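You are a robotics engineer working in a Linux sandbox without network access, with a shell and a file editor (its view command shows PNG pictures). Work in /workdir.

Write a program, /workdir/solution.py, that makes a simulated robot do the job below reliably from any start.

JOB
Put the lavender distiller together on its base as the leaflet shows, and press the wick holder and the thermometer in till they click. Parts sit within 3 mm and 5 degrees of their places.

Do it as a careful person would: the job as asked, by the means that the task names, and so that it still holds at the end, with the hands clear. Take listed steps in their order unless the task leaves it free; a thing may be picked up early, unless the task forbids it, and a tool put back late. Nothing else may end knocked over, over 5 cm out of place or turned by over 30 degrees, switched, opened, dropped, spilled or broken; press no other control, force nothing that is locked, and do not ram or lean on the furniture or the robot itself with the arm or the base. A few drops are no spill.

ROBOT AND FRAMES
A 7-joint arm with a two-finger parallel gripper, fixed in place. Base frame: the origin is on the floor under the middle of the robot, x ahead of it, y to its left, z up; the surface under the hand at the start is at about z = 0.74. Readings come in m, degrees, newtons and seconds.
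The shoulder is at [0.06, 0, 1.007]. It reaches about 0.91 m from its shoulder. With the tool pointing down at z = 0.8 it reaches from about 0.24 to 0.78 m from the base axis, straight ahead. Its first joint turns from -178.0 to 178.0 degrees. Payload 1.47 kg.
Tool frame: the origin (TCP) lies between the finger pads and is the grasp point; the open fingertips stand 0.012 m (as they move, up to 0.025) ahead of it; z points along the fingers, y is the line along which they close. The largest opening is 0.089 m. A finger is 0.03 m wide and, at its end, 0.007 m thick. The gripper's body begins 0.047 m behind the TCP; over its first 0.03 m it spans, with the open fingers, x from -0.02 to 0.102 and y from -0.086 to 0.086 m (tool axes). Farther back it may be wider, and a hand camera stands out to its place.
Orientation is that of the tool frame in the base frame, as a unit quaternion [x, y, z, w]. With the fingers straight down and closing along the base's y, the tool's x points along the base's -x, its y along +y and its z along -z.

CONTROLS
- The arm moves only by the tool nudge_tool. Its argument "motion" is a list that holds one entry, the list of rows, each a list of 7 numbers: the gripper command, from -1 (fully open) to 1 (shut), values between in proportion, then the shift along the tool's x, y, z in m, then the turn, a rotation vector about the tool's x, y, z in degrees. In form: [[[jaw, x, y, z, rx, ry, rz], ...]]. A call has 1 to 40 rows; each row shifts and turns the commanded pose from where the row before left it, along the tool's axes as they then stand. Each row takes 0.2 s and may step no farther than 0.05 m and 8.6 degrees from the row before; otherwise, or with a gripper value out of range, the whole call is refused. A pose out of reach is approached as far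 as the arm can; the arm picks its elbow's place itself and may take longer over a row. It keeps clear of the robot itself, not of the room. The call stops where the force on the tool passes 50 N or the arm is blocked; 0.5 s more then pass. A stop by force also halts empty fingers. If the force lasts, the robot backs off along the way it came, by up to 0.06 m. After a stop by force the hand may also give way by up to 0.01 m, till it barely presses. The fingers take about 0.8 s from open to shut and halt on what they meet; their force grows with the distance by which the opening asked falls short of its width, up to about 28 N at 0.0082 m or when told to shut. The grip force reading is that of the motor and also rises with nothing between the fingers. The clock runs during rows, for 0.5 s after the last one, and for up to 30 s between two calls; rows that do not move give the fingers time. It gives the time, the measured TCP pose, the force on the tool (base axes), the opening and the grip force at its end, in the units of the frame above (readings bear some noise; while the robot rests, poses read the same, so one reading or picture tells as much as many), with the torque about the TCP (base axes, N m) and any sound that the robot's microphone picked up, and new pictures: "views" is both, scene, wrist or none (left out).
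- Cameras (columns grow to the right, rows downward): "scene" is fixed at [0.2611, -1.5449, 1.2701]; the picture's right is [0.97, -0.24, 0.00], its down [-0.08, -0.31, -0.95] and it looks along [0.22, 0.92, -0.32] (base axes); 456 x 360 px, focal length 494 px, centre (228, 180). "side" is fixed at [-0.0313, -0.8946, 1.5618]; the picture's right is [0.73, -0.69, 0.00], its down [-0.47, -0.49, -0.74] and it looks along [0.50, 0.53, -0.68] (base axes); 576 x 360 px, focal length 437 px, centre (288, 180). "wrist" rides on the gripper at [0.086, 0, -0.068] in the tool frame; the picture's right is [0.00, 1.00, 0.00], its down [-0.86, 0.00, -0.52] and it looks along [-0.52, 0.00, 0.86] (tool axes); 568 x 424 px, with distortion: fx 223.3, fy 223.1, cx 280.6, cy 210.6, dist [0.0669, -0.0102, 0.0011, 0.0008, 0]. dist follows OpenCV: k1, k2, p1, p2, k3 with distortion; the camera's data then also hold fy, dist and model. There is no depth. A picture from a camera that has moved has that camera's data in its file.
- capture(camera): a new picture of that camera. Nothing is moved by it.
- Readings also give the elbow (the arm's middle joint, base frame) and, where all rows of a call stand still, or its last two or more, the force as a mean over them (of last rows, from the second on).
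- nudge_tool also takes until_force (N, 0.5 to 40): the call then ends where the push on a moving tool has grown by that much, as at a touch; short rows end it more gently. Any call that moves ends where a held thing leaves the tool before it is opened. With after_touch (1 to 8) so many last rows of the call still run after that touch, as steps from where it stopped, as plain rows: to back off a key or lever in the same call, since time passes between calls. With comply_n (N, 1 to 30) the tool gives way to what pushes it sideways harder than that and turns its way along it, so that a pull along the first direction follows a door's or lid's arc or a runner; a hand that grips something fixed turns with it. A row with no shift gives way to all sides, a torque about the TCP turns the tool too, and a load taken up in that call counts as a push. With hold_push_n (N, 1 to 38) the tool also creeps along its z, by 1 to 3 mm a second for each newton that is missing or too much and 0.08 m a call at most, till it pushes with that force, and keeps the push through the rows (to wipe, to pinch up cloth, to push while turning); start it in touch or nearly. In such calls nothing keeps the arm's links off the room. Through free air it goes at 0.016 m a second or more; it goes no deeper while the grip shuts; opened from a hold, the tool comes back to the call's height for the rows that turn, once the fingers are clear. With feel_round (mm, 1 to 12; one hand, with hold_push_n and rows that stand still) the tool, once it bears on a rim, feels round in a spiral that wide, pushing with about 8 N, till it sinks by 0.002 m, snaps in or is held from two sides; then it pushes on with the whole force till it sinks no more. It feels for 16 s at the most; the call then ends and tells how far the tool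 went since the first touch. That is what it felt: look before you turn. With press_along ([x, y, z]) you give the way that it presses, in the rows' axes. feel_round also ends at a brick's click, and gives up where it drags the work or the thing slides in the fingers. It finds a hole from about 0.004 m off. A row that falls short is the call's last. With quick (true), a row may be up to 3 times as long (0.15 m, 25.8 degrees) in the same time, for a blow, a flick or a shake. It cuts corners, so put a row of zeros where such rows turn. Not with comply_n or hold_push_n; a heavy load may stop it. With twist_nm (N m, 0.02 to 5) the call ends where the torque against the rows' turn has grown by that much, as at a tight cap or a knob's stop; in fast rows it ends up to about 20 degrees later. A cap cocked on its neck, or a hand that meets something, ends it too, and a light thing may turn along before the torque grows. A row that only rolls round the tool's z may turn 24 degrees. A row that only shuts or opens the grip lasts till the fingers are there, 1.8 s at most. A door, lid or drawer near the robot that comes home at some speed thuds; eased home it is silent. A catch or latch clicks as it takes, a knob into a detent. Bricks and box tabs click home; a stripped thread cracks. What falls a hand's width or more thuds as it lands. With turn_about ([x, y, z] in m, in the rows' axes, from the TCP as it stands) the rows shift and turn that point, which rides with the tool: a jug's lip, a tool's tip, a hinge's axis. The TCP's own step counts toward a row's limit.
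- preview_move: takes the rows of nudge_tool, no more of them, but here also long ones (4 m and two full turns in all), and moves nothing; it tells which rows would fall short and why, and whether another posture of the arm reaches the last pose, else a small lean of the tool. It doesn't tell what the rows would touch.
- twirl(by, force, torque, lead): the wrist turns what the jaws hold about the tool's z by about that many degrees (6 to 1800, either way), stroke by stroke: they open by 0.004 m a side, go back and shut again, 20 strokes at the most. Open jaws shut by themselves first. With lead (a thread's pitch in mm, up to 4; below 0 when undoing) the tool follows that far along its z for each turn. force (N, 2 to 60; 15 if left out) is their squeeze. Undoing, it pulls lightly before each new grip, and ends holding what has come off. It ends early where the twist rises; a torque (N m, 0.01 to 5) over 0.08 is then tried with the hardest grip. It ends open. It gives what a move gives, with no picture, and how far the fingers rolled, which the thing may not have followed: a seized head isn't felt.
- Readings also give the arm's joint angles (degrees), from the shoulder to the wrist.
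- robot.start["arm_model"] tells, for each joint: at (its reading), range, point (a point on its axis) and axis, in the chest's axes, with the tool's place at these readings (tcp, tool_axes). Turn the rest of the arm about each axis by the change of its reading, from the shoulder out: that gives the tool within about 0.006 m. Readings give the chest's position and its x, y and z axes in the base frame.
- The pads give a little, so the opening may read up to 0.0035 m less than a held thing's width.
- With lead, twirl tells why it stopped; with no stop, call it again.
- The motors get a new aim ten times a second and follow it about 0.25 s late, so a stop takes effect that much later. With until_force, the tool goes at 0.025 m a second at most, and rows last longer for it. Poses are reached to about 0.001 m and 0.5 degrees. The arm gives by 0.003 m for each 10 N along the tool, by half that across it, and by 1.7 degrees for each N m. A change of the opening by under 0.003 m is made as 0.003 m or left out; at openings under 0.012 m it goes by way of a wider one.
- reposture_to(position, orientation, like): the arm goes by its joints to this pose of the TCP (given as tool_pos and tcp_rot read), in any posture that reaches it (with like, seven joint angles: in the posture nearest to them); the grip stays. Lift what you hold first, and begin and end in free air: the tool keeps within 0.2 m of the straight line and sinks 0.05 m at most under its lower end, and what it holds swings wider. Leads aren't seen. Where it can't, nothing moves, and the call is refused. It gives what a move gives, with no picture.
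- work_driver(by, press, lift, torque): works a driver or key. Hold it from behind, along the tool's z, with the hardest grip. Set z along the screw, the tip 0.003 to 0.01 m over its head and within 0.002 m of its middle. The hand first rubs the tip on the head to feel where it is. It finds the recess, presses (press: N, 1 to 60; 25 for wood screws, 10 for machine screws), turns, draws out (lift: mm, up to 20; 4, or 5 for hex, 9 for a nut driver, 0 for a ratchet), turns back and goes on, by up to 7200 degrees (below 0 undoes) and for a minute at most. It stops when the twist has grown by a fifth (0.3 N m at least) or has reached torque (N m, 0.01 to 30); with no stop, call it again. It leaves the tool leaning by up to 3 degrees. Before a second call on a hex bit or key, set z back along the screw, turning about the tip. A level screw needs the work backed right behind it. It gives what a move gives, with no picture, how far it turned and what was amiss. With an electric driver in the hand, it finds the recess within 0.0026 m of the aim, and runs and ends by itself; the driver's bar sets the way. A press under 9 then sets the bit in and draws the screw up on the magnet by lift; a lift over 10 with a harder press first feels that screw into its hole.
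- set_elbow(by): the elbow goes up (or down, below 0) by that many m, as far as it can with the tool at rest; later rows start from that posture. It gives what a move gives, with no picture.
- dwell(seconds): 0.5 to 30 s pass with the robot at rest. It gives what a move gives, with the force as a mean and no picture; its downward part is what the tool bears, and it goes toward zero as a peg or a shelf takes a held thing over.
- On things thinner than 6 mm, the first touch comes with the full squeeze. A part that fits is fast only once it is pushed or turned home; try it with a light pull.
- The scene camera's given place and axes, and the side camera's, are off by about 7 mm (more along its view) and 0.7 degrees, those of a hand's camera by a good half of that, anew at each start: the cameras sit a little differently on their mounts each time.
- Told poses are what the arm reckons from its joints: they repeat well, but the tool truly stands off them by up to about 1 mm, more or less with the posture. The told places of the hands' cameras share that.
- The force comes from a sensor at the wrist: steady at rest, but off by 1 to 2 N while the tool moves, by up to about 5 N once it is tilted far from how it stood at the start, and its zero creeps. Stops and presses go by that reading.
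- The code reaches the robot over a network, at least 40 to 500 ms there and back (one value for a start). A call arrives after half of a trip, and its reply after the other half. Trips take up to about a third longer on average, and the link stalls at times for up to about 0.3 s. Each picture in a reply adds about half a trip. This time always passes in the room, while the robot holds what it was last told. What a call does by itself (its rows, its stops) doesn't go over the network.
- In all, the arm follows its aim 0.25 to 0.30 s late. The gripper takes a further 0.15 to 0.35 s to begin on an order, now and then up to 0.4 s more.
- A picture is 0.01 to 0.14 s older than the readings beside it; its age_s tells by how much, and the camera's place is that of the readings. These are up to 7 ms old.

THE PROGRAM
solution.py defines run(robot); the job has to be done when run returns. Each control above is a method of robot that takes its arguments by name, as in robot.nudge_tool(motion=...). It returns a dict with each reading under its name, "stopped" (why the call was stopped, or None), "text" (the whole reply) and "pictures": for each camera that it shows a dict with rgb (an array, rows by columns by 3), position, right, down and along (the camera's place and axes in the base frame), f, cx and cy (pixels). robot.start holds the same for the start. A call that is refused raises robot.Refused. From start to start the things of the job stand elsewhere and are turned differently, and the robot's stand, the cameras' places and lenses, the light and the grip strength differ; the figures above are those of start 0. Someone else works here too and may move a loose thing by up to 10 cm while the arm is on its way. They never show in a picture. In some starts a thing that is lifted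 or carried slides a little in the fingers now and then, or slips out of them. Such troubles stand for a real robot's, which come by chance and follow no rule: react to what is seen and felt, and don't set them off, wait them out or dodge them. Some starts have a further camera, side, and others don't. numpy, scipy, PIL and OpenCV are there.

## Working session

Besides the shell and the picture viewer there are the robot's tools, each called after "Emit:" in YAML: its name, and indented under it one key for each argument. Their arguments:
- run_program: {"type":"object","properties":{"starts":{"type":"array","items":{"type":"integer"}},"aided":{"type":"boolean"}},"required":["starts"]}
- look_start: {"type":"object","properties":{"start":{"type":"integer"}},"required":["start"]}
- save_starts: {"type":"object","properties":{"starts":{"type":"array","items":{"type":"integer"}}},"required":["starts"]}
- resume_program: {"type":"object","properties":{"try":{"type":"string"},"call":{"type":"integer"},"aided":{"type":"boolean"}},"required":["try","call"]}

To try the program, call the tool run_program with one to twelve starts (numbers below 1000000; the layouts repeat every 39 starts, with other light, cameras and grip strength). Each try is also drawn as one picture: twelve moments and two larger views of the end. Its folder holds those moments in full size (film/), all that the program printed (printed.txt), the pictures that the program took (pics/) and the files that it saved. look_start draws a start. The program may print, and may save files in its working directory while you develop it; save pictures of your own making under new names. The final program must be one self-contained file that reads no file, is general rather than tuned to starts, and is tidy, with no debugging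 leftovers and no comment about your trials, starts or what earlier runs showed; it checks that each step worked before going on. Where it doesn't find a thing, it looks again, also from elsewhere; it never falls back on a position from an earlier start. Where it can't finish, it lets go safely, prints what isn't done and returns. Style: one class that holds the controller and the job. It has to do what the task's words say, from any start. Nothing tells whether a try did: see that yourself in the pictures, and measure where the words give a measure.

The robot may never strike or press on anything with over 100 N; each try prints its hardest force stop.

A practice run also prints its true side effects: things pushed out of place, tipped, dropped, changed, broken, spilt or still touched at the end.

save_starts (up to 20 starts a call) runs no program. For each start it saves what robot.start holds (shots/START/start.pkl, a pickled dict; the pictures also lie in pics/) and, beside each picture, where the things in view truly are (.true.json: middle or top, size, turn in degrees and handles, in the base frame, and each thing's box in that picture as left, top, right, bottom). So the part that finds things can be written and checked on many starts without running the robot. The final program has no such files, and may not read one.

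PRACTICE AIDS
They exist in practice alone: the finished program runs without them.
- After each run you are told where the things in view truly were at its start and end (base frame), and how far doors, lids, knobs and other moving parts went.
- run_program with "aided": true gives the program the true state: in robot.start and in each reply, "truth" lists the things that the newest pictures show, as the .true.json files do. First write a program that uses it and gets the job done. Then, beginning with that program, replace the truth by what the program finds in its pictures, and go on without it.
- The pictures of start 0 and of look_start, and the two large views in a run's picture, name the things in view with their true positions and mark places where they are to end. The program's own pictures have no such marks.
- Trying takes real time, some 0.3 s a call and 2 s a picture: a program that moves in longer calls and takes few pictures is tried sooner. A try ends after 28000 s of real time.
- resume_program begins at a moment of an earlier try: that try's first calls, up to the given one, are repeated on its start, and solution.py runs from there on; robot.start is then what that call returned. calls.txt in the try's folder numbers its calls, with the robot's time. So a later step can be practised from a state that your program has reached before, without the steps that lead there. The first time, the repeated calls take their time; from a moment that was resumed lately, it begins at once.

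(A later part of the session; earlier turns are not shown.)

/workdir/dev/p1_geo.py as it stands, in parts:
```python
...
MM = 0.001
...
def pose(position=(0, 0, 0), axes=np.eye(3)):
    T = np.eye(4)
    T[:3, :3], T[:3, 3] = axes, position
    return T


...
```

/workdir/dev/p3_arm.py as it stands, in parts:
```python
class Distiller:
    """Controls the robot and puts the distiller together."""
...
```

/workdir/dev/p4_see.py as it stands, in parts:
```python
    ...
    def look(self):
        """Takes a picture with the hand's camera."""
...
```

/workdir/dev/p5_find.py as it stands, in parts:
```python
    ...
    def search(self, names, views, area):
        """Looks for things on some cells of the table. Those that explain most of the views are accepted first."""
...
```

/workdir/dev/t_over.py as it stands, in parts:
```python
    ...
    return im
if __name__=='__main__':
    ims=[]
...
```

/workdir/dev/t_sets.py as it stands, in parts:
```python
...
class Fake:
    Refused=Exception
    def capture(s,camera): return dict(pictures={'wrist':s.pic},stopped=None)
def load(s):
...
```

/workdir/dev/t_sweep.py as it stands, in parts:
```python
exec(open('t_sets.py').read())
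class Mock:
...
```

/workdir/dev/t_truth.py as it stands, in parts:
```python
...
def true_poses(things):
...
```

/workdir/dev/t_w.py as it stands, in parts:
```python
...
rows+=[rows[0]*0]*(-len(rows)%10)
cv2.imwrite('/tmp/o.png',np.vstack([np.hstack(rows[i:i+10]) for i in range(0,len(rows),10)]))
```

```bash
cd /workdir/runs; grep -v -E "found|^3[0-9] refine" 013_start22/notes.txt | cut -c1-160 | sed -n '1,14p;30,82p'
```

```text
39 plan worm False cost 0.7 lean 1 [ -9.  -7.   0. 135.   2.  52. -18.]
44 refine worm moved [-0.4 -0.8 -0.2] [-0.3  0.5  0.1] q 0.69 e 2.6 vs truth [-2.2  0.3 -1.8]
46 refine worm moved [-0.1  0.  -0.1] [2.7 0.3 0. ] q 0.66 e 2.7 vs truth [-2.3  0.4 -1.8]
48 width worm 52.5 of 54.2
50 load worm moved [ 0.4 -0.2 -0.1] q 0.64 alt [ 0.6 -0.2 -0.3] [-0.   0.3  0.2] q 0.66  vs truth [-2.   0.   1.4] tilt 90.0/90.0
53 load worm moved [ 0.2 -0.1  0.1] q 0.48 alt [ 1.  -0.1  0.3] [0.  0.3 0.2] q 0.66 SLID vs truth [-0.8 -0.2  0.9] tilt 89.8/90.0
55 sink worm [ 0.6  0.6 -2.1] [0.6, -0.2, 0.1] [0.05, 0.03, -0.01]
60 refine worm moved [-0.9  0.2 -2.7] [  1.  -10.7   0.2] q 0.65 e 2.7 vs truth [-0.6 -0.7 -0.7]
60 plan burner True cost 1.6 lean 0 [-46. -13.   0. 140.   0.  53. -16.]
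65 refine burner moved [-0.2 -0.2 -0.1] [-0.  0. -0.] q 0.75 e 2.7 vs truth [-1.5  0.3 -0.1]
67 refine burner moved [-0.1  0.1 -0.4] [0.1 0.1 0. ] q 0.75 e 2.9 vs truth [-1.7  0.4 -0.4]
69 width burner 16.3 of 18.0
71 load burner moved [-0.2  0.1  0.1] q 0.73 alt [-0.9  0.2 -0.1] [-0.  -2.2 -0. ] q 0.78  vs truth [-1.4 -0.2  0.3] tilt 0.4/0.0
73 load burner moved [ 0.7  0.1 -0.1] q 0.46 alt [-0.2  0.2  3.1] [-0.1 -1.3 -0. ] q 0.74 SLID vs truth [-1.  -0.1 -2.5] tilt 0.6/1.0
113 refine wick holder moved [ 0.  -0.2 -0.3] [ 0.  -0.4  0.5] q 0.66 e 2.0 vs truth [-1.3 -0.3 -0.7]
113 plan wick holder False cost 1.3 lean 1 [ 44. -14.   0. 143.  -1.  49.  44.]
116 identify wick holder 0.73 tilt 88 off 3; 0.68 tilt 64 off 153; 0.63 tilt 62 off 27;
116 refine wick holder moved [ 0.1  0.3 -0.2] [-0.  -0.6 -0.9] q 0.54 e 1.7 vs truth [-0.6 -0.1 -0.8]
118 identify wick holder 0.67 tilt 87 off 3; 0.55 tilt 62 off 27; 0.50 tilt 61 off 45;
118 refine wick holder moved [ 0.  -0.1 -0. ] [-0.  -0.2  0.2] q 0.50 e 1.4 vs truth [-0.8 -0.6 -0.7]
120 width wick holder 18.1 of 18.0
122 load wick holder moved [-0.1 -0.  -0. ] q 0.49 alt [-2.5 -0.1  1.2] [ 0.  -1.5  0.1] q 0.60  vs truth [0.2 1.  0.3] tilt 86.9/90.0
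124 load wick holder moved [-0.2  0.  -0. ] q 0.50 alt [-2.4  0.1  1. ] [-0.  -2.   0.1] q 0.60  vs truth [0.5 1.  0.7] tilt 89.6/93.0
126 sink wick holder [ 0.1  0.3 -0.3] [0.3, -0.3, 0.6] [0.04, 0.01, 0.0]
131 refine wick holder moved [-1.4 -2.1 -0.2] [-0.1 -0.2  8.1] q 0.25 e 1.0 vs truth [ 1.1  1.5 -0.1]
131 plan wick holder False cost 1.3 lean 0 [ 36.  -8.   0. 138.  -0.  50.  58.]
134 identify wick holder 0.67 tilt 89 off 97; 0.59 tilt 63 off 97; 0.58 tilt 138 off 102;
134 refine wick holder moved [-0.3 -0.3 -0.1] [-0.3 -0.4  0.9] q 0.53 e 1.5 vs truth [ 0.2  0.6 -0.1]
## wick holder: the wick holder stands otherwise than it seemed
134 plan wick holder False cost 2.4 lean 64 [   9.   27.    0.  108.   41.   99. -149.]
141 identify wick holder 0.77 tilt 89 off 92; 0.65 tilt 88 off 86; 0.64 tilt 63 off 92;
141 refine wick holder moved [-0.4 -0.3  0.2] [0.5 0.8 0.8] q 0.53 e 2.1 vs truth [-2.1 -0.1 -0.1]
143 identify wick holder 0.74 tilt 91 off 88; 0.56 tilt 65 off 96; 0.56 tilt 66 off 79;
143 refine wick holder moved [-0.   0.  -0.2] [0.  0.1 0.1] q 0.51 e 2.1 vs truth [-1.9 -0.1 -0.6]
145 width wick holder 17.8 of 18.0
147 load wick holder moved [-0.2  0.1  0. ] q 0.44 alt [-4.   0.1  3. ] [-0.  -1.1 -0. ] q 0.58 SLID vs truth [-0.8 -0.9  1.7] tilt 91.3/90.0
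152 load wick holder moved [ 0.2 -0.1 -0. ] q 0.55 alt [ 0.9 -0.1 -1.1] [-0.1 -3.7  0.1] q 0.68 SLID vs truth [-3.6  0.6  4.6] tilt 0.2/1.0
154 sink wick holder [-0.4  0.1 -2.7] [0.2, -0.6, 2.6] [-0.01, 0.05, -0.03]
159 refine wick holder moved [ 0.2 -0.1 -0.1] [-0.  0. -0.] q 0.24 e 0.8 vs truth [ 1.7 -3.4 -0.1]
177 identify wick holder 0.85 tilt 0 off 0; 0.68 tilt 179 off 179; 0.54 tilt 140 off 140;
177 refine wick holder moved [-0.  -0.  -0.3] [ 0. -0.  0.] q 0.66 e 1.6 vs truth [-0.7  0.1 -1. ]
177 plan wick holder True cost 1.5 lean 0 [ 57.  21.   0. 101.  -0.  59.  -3.]
181 identify wick holder 0.78 tilt 0 off 0; 0.72 tilt 137 off 137; 0.70 tilt 138 off 138;
181 refine wick holder moved [ 0.  0. -0.] [-0.  0. -0.] q 0.60 e 1.5 vs truth [-0.2  0.3 -1.1]
183 identify wick holder 0.77 tilt 0 off 0; 0.57 tilt 179 off 179; 0.54 tilt 63 off 63;
183 refine wick holder moved [-0.1 -0.1 -0.2] [0. 0. 0.] q 0.63 e 1.1 vs truth [-0.3 -0.  -1.5]
185 width wick holder 18.1 of 18.0
187 load wick holder moved [-0.2 -0.1 -0. ] q 0.61 alt [-1.7 -0.2  0.8] [ 0.  -2.3  0. ] q 0.65  vs truth [-0.6  0.1  2.6] tilt 0.2/1.0
190 load wick holder moved [-0.1  0.1 -0.1] q 0.42 alt [-4.2  0.1  1.4] [ 0.  -7.3 -0. ] q 0.52  vs truth [-0.   1.   1.1] tilt 0.3/1.0
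190 refine base moved [-0.6 -0.1 -0. ] [-0.1  0.2  0. ] q 0.77 e 0.4 vs truth [-2.3  0.2 -1.5]
190 refine burner moved [-0.4 -0.1  0.1] [-0.1 -0.1 -0. ] q 0.79 e 3.0 vs truth [-1.6  0.3 -0.9]
192 sink wick holder [ 0.5 -0.2  1.1] [0.4, -0.3, 0.6] [0.01, 0.05, 0.0]
193 press wick holder 18 [ 2.9 -0.9 -1. ] 
194 press wick holder 26 [ 3.2 -1.2 -1.1] 
195 press wick holder 35 [ 3.9 -1.3 -1.4] 
197 load wick holder moved [-0.3  0.1 -0. ] q 0.37 alt [-2.8  0.2  0. ] [ 0.  -6.9 -0. ] q 0.48  vs truth [-0.5  0.4  4.3] tilt 0.4/3.0
198 sink wick holder [ 1.  -0.1  1.6] [0.6, -0.3, 0.0] [0.01, 0.01, -0.01]
199 press wick holder 18 [ 1.5 -0.5 -1.1] 
200 press wick holder 26 [ 2.4 -0.6 -1.2] 
201 press wick holder 35 [ 3.7 -0.9 -1.1] 
203 sink wick holder [ 0.1 -0.2  1.6] [0.7, 0.0, 0.4] [-0.06, -0.01, 0.0]
204 press wick holder 18 [ 1.9 -0.1 -1.1] 
205 press wick holder 26 [ 2.1 -0.1 -1.1] 
206 press wick holder 35 [ 3.9 -0.1 -1.2] 
208 sink wick holder [ 1.8 -1.2 -1.1] [0.7, -0.6, 0.8] [-0.03, 0.01, -0.01]
209 press wick holder 18 [ 2.3  0.1 -1.1] 
210 press wick holder 26 [ 2.6  0.2 -1.1] 
```

```bash
cd /workdir/runs; grep -v -E "found|^3[0-9] refine" 013_start22/notes.txt | cut -c1-160 | sed -n '15,29p'; sed -n '186,197p' 013_start22/trace.txt | cut -c1-260; awk '{split($4,a,"="); s[$2]+=a[2]; n[$2]++} END{for(k in s) print k,n[k],s[k]}' 013_start22/trace.txt 013_start7/trace.txt
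cd ../dev; cat > t_log.py <<'E'
exec(open('t_sets.py').read())
np.set_printoptions(precision=1,suppress=True,linewidth=200)
def logs(run):
    st,log=pickle.load(open(f'../runs/{run}/log.pkl','rb')); return st,[l for l in log if not isinstance(l[2],str)]
def view_at(D,log,n):
    for l in log[:n]:
        D.state.update({k:v for k,v in l[2].items() if k!='pictures'})
    D.robot.pic=log[n-1][2]['pictures']['wrist']; v=D.look(); v.truth=true_poses(log[n-1][2].get('truth') or []); return v
def opened(run):
    st,log=logs(run); r=Fake(); r.start=st; D=Distiller(r); D.note=lambda *a:None
    import re
    m=re.search(r'eye \[(.*?)\] \[(.*?)\]',open(f'../runs/{run}/printed.txt').read())
    D.eye=pose(np.array(m[1].split(),float)*MM,Rotation.from_rotvec(np.array(m[2].split(),float),degrees=True).as_matrix())
    return D,log
if __name__=='__main__' and 't_log' in sys.argv[0]:
    ims=[]; cache={}
    for a in sys.argv[1:]:
        run,ns=a.split(':'); log=logs(run)[1]
        for n in map(int,ns.split(',')):
            im=log[n-1][2]['pictures']['wrist']['rgb'][110:370,150:410,::-1]; im=cv2.resize(im,(400,400),interpolation=cv2.INTER_CUBIC); cv2.putText(im,f'{run[4:]}:{n}',(4,14),0,.5,(0,0,255)); ims.append(im)
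    ims+=[ims[0]*0]*(-len(ims)%4)
    cv2.imwrite('/tmp/o.png',np.vstack([np.hstack(ims[i:i+4]) for i in range(0,len(ims),4)]))
E
python3 t_log.py 013_start22:73,147,152,187,190,197 013_start7:62,65
```

```text
73 refine base moved [-0.5 -0.2 -0.2] [-0.1  0.1 -0. ] q 0.77 e 0.4 vs truth [-2.3  0.2 -1.4]
75 sink burner [ 1.5 -0.4  0.9] [0.1, -0.3, 0.7] [0.03, 0.0, 0.0]
80 refine burner moved [-1.2  0.4 -0. ] [-0.  -0.4  0. ] q 0.69 e 2.5 vs truth [-1.2  0.3 -1. ]
80 placed burner free [0.3 0.2 0.1] tilt 1.5 q 0.76 true [-73.6  -0.2  17. ] tilt 0.0 seen [-74.8   0.1  16. ]
80 plan flask True cost 0.9 lean 0 [-62.  46.   0.  55.  -0.  79.  -2.]
86 refine flask moved [-0.1 -0.6 -0. ] [ 0.  0. -0.] q 0.63 e 2.7 vs truth [-1.3  0.8 -0.3]
88 refine flask moved [-0.1  0.  -0.1] [ 0.  0. -0.] q 0.70 e 2.6 vs truth [-1.4  0.8 -0.4]
90 width flask 18.1 of 18.0
92 load flask moved [0.3 0.3 0. ] q 0.77 alt [ 0.6  0.4 -1. ] [-0.2 -0.6  0. ] q 0.80  vs truth [-1.2  0.4  0.9] tilt 0.4/0.0
97 load flask moved [ 0.3 -0.   0.3] q 0.80 alt [ 0.1 -0.   0.4] [ 0.1 -1.1  0. ] q 0.82  vs truth [-0.7  0.  -0.9] tilt 0.3/0.0
97 refine base moved [ 0.7  0.  -0. ] [ 0.  -0.4 -0.1] q 0.76 e 0.2 vs truth [-1.8  0.2 -1.4]
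99 sink flask [ 0.5 -0.1  0.6] [0.2, 0.0, 0.2] [0.0, 0.0, -0.01]
104 refine flask moved [-0.3  0.5  0.2] [-0.  -0.1  0. ] q 0.72 e 1.6 vs truth [-1.4 -0.6 -1.2]
104 placed flask free [1.1 0.1 3. ] tilt 1.2 q 0.81 true [76.9  0.8 17.4] tilt 0.0 seen [75.5  0.2 16.2]
113 identify wick holder 0.84 tilt 88 off 1; 0.64 tilt 89 off 178; 0.64 tilt 65 off 155;
186 nudge_tool t=352.9 real=3.1 p=[0.363, 0.4728, 0.9038] w=0.0181 F=[0.7, -0.3, -0.1] q=[56.2, 20.8, 1.2, 100.5, -0.3, 58.8, -2.4]   
187 capture t=0.0 real=1.2 p=None w=None F=None q=None   
188 reposture_to t=355.9 real=3.1 p=[0.5665, 0.2049, 0.9039] w=0.0181 F=[0.4, -0.2, 0.0] q=[21.9, 17.9, 0.1, 104.6, -0.1, 57.5, 6.4]   
189 reposture_to t=357.6 real=2.1 p=[0.5758, -0.124, 0.9042] w=0.0181 F=[0.4, -0.3, 0.6] q=[-12.7, 14.7, -0.9, 109.1, 0.4, 55.8, 14.6]   
190 capture t=0.0 real=1.2 p=None w=None F=None q=None   
191 nudge_tool t=363.2 real=6.0 p=[0.5758, -0.1239, 0.8216] w=0.0181 F=[0.2, -0.5, 0.3] q=[-12.4, 22.2, -1.1, 113.2, 0.3, 44.6, 15.1] 5  
192 nudge_tool t=366.2 real=4.2 p=[0.5763, -0.124, 0.8107] w=0.0181 F=[0.4, -0.3, 0.6] q=[-12.3, 23.5, -1.2, 113.5, 0.4, 43.2, 15.0] 3.5 stopped in row 11: the force on the tool changed by as much as was asked; the commanded po 
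193 nudge_tool t=369.4 real=4.7 p=[0.5787, -0.1247, 0.8086] w=0.0181 F=[-0.2, 0.0, 1.9] q=[-12.3, 23.8, -1.2, 113.5, 0.4, 42.2, 15.1] 18 stopped in row 12: the force on the tool changed by as much as was asked; the commanded po 
194 nudge_tool t=372.8 real=5.4 p=[0.579, -0.125, 0.8085] w=0.0178 F=[-1.0, 0.3, 2.3] q=[-12.2, 23.9, -1.3, 113.4, 0.4, 42.3, 15.1] 26 stopped in row 13: the force on the tool changed by as much as was asked; the commanded po 
195 nudge_tool t=376.9 real=7.0 p=[0.5797, -0.1251, 0.8082] w=0.0178 F=[-2.1, 0.3, 4.4] q=[-12.2, 24.0, -1.4, 113.2, 0.4, 42.3, 15.1] 35 stopped in row 17: the force on the tool changed by as much as was asked; the commanded po 
196 nudge_tool t=377.8 real=1.5 p=[0.579, -0.1242, 0.811] w=0.0178 F=[0.4, -0.7, 0.2] q=[-12.1, 23.6, -1.4, 113.4, 0.5, 42.5, 15.1]   
197 capture t=0.0 real=1.2 p=None w=None F=None q=None   
reposture_to 201 341.6
capture 258 290.7
nudge_tool 700 1765.3
```

View /tmp/o.png

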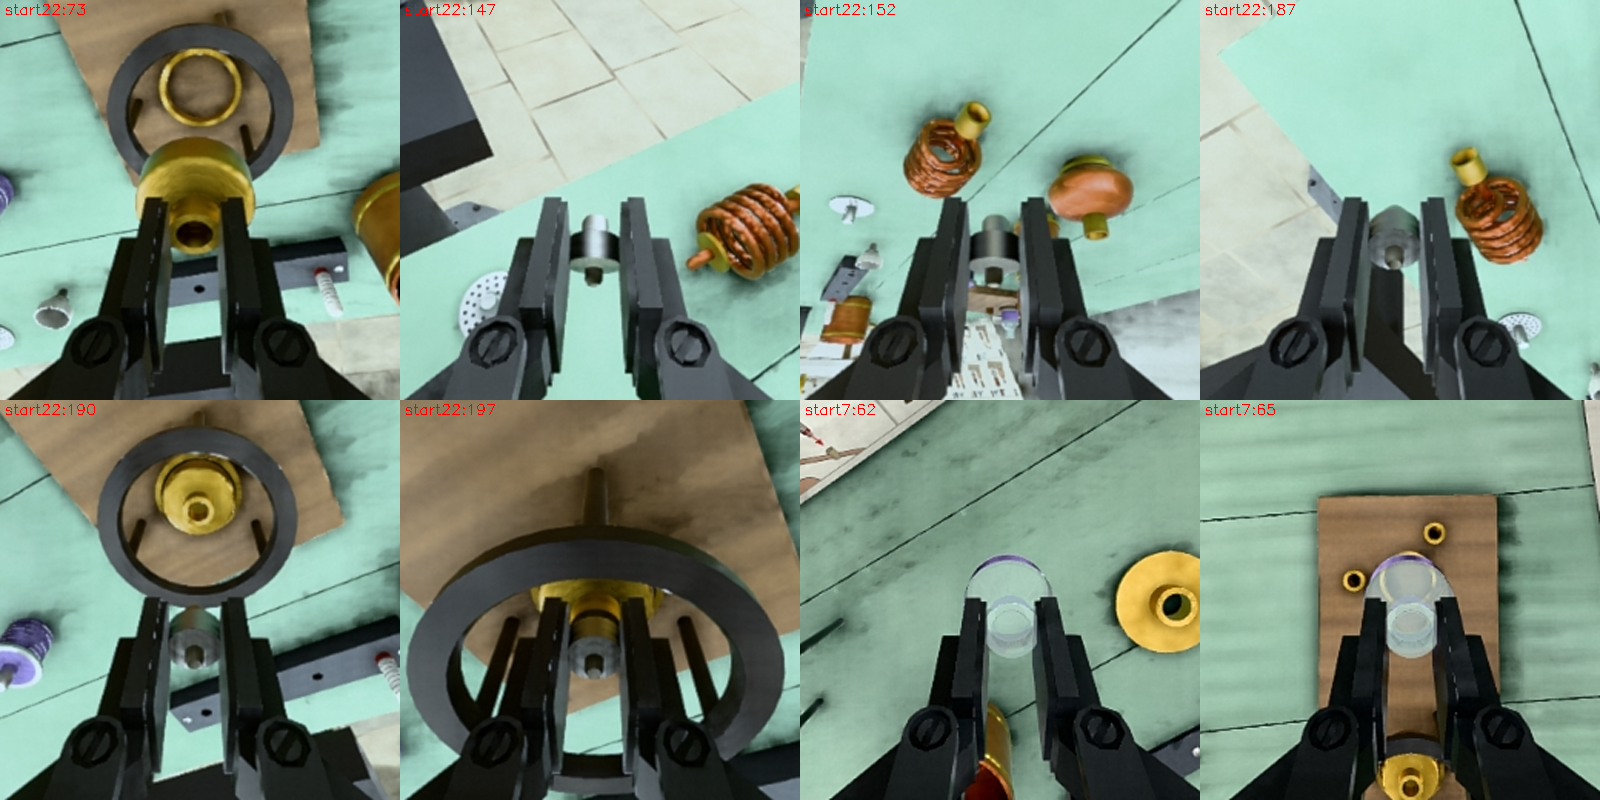

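```bash
cd /workdir/dev && wc -l *.py && cat build.sh
```

```text
    83 ba.py
    84 ba2.py
    26 cam.py
    62 dbg.py
    16 e1.py
    95 geo.py
    33 kin.py
    17 lay.py
    17 m1.py
    31 m2.py
    36 m3.py
    52 m4.py
    57 mv.py
   431 p1_geo.py
   183 p2_job.py
   250 p3_arm.py
   159 p4_see.py
   203 p5_find.py
   233 p6_do.py
    36 t_col.py
    15 t_col2.py
    22 t_col3.py
    16 t_dbg.py
    21 t_find.py
    10 t_leaf.py
    22 t_log.py
    13 t_map.py
    14 t_over.py
    27 t_plan.py
    23 t_sets.py
    12 t_sweep.py
    18 t_truth.py
    21 t_w.py
    12 v1.py
  2350 total
#!/bin/bash
# build.sh [truth|dbg|final]
cd /workdir/dev
case $1 in
 truth) cat p1_geo.py p2_job.py p3_arm.py p4_see.py p5_truth.py p6_do.py t_truth.py dbg.py > ../solution.py;;
 dbg) cat p1_geo.py p2_job.py p3_arm.py p4_see.py p5_find.py p6_do.py t_truth.py dbg.py > ../solution.py;;
 *) cat p1_geo.py p2_job.py p3_arm.py p4_see.py p5_find.py p6_do.py | grep -v '^ *self\.note(' > ../solution.py;;
esac
python3 -m py_compile ../solution.py && wc -l ../solution.py
```

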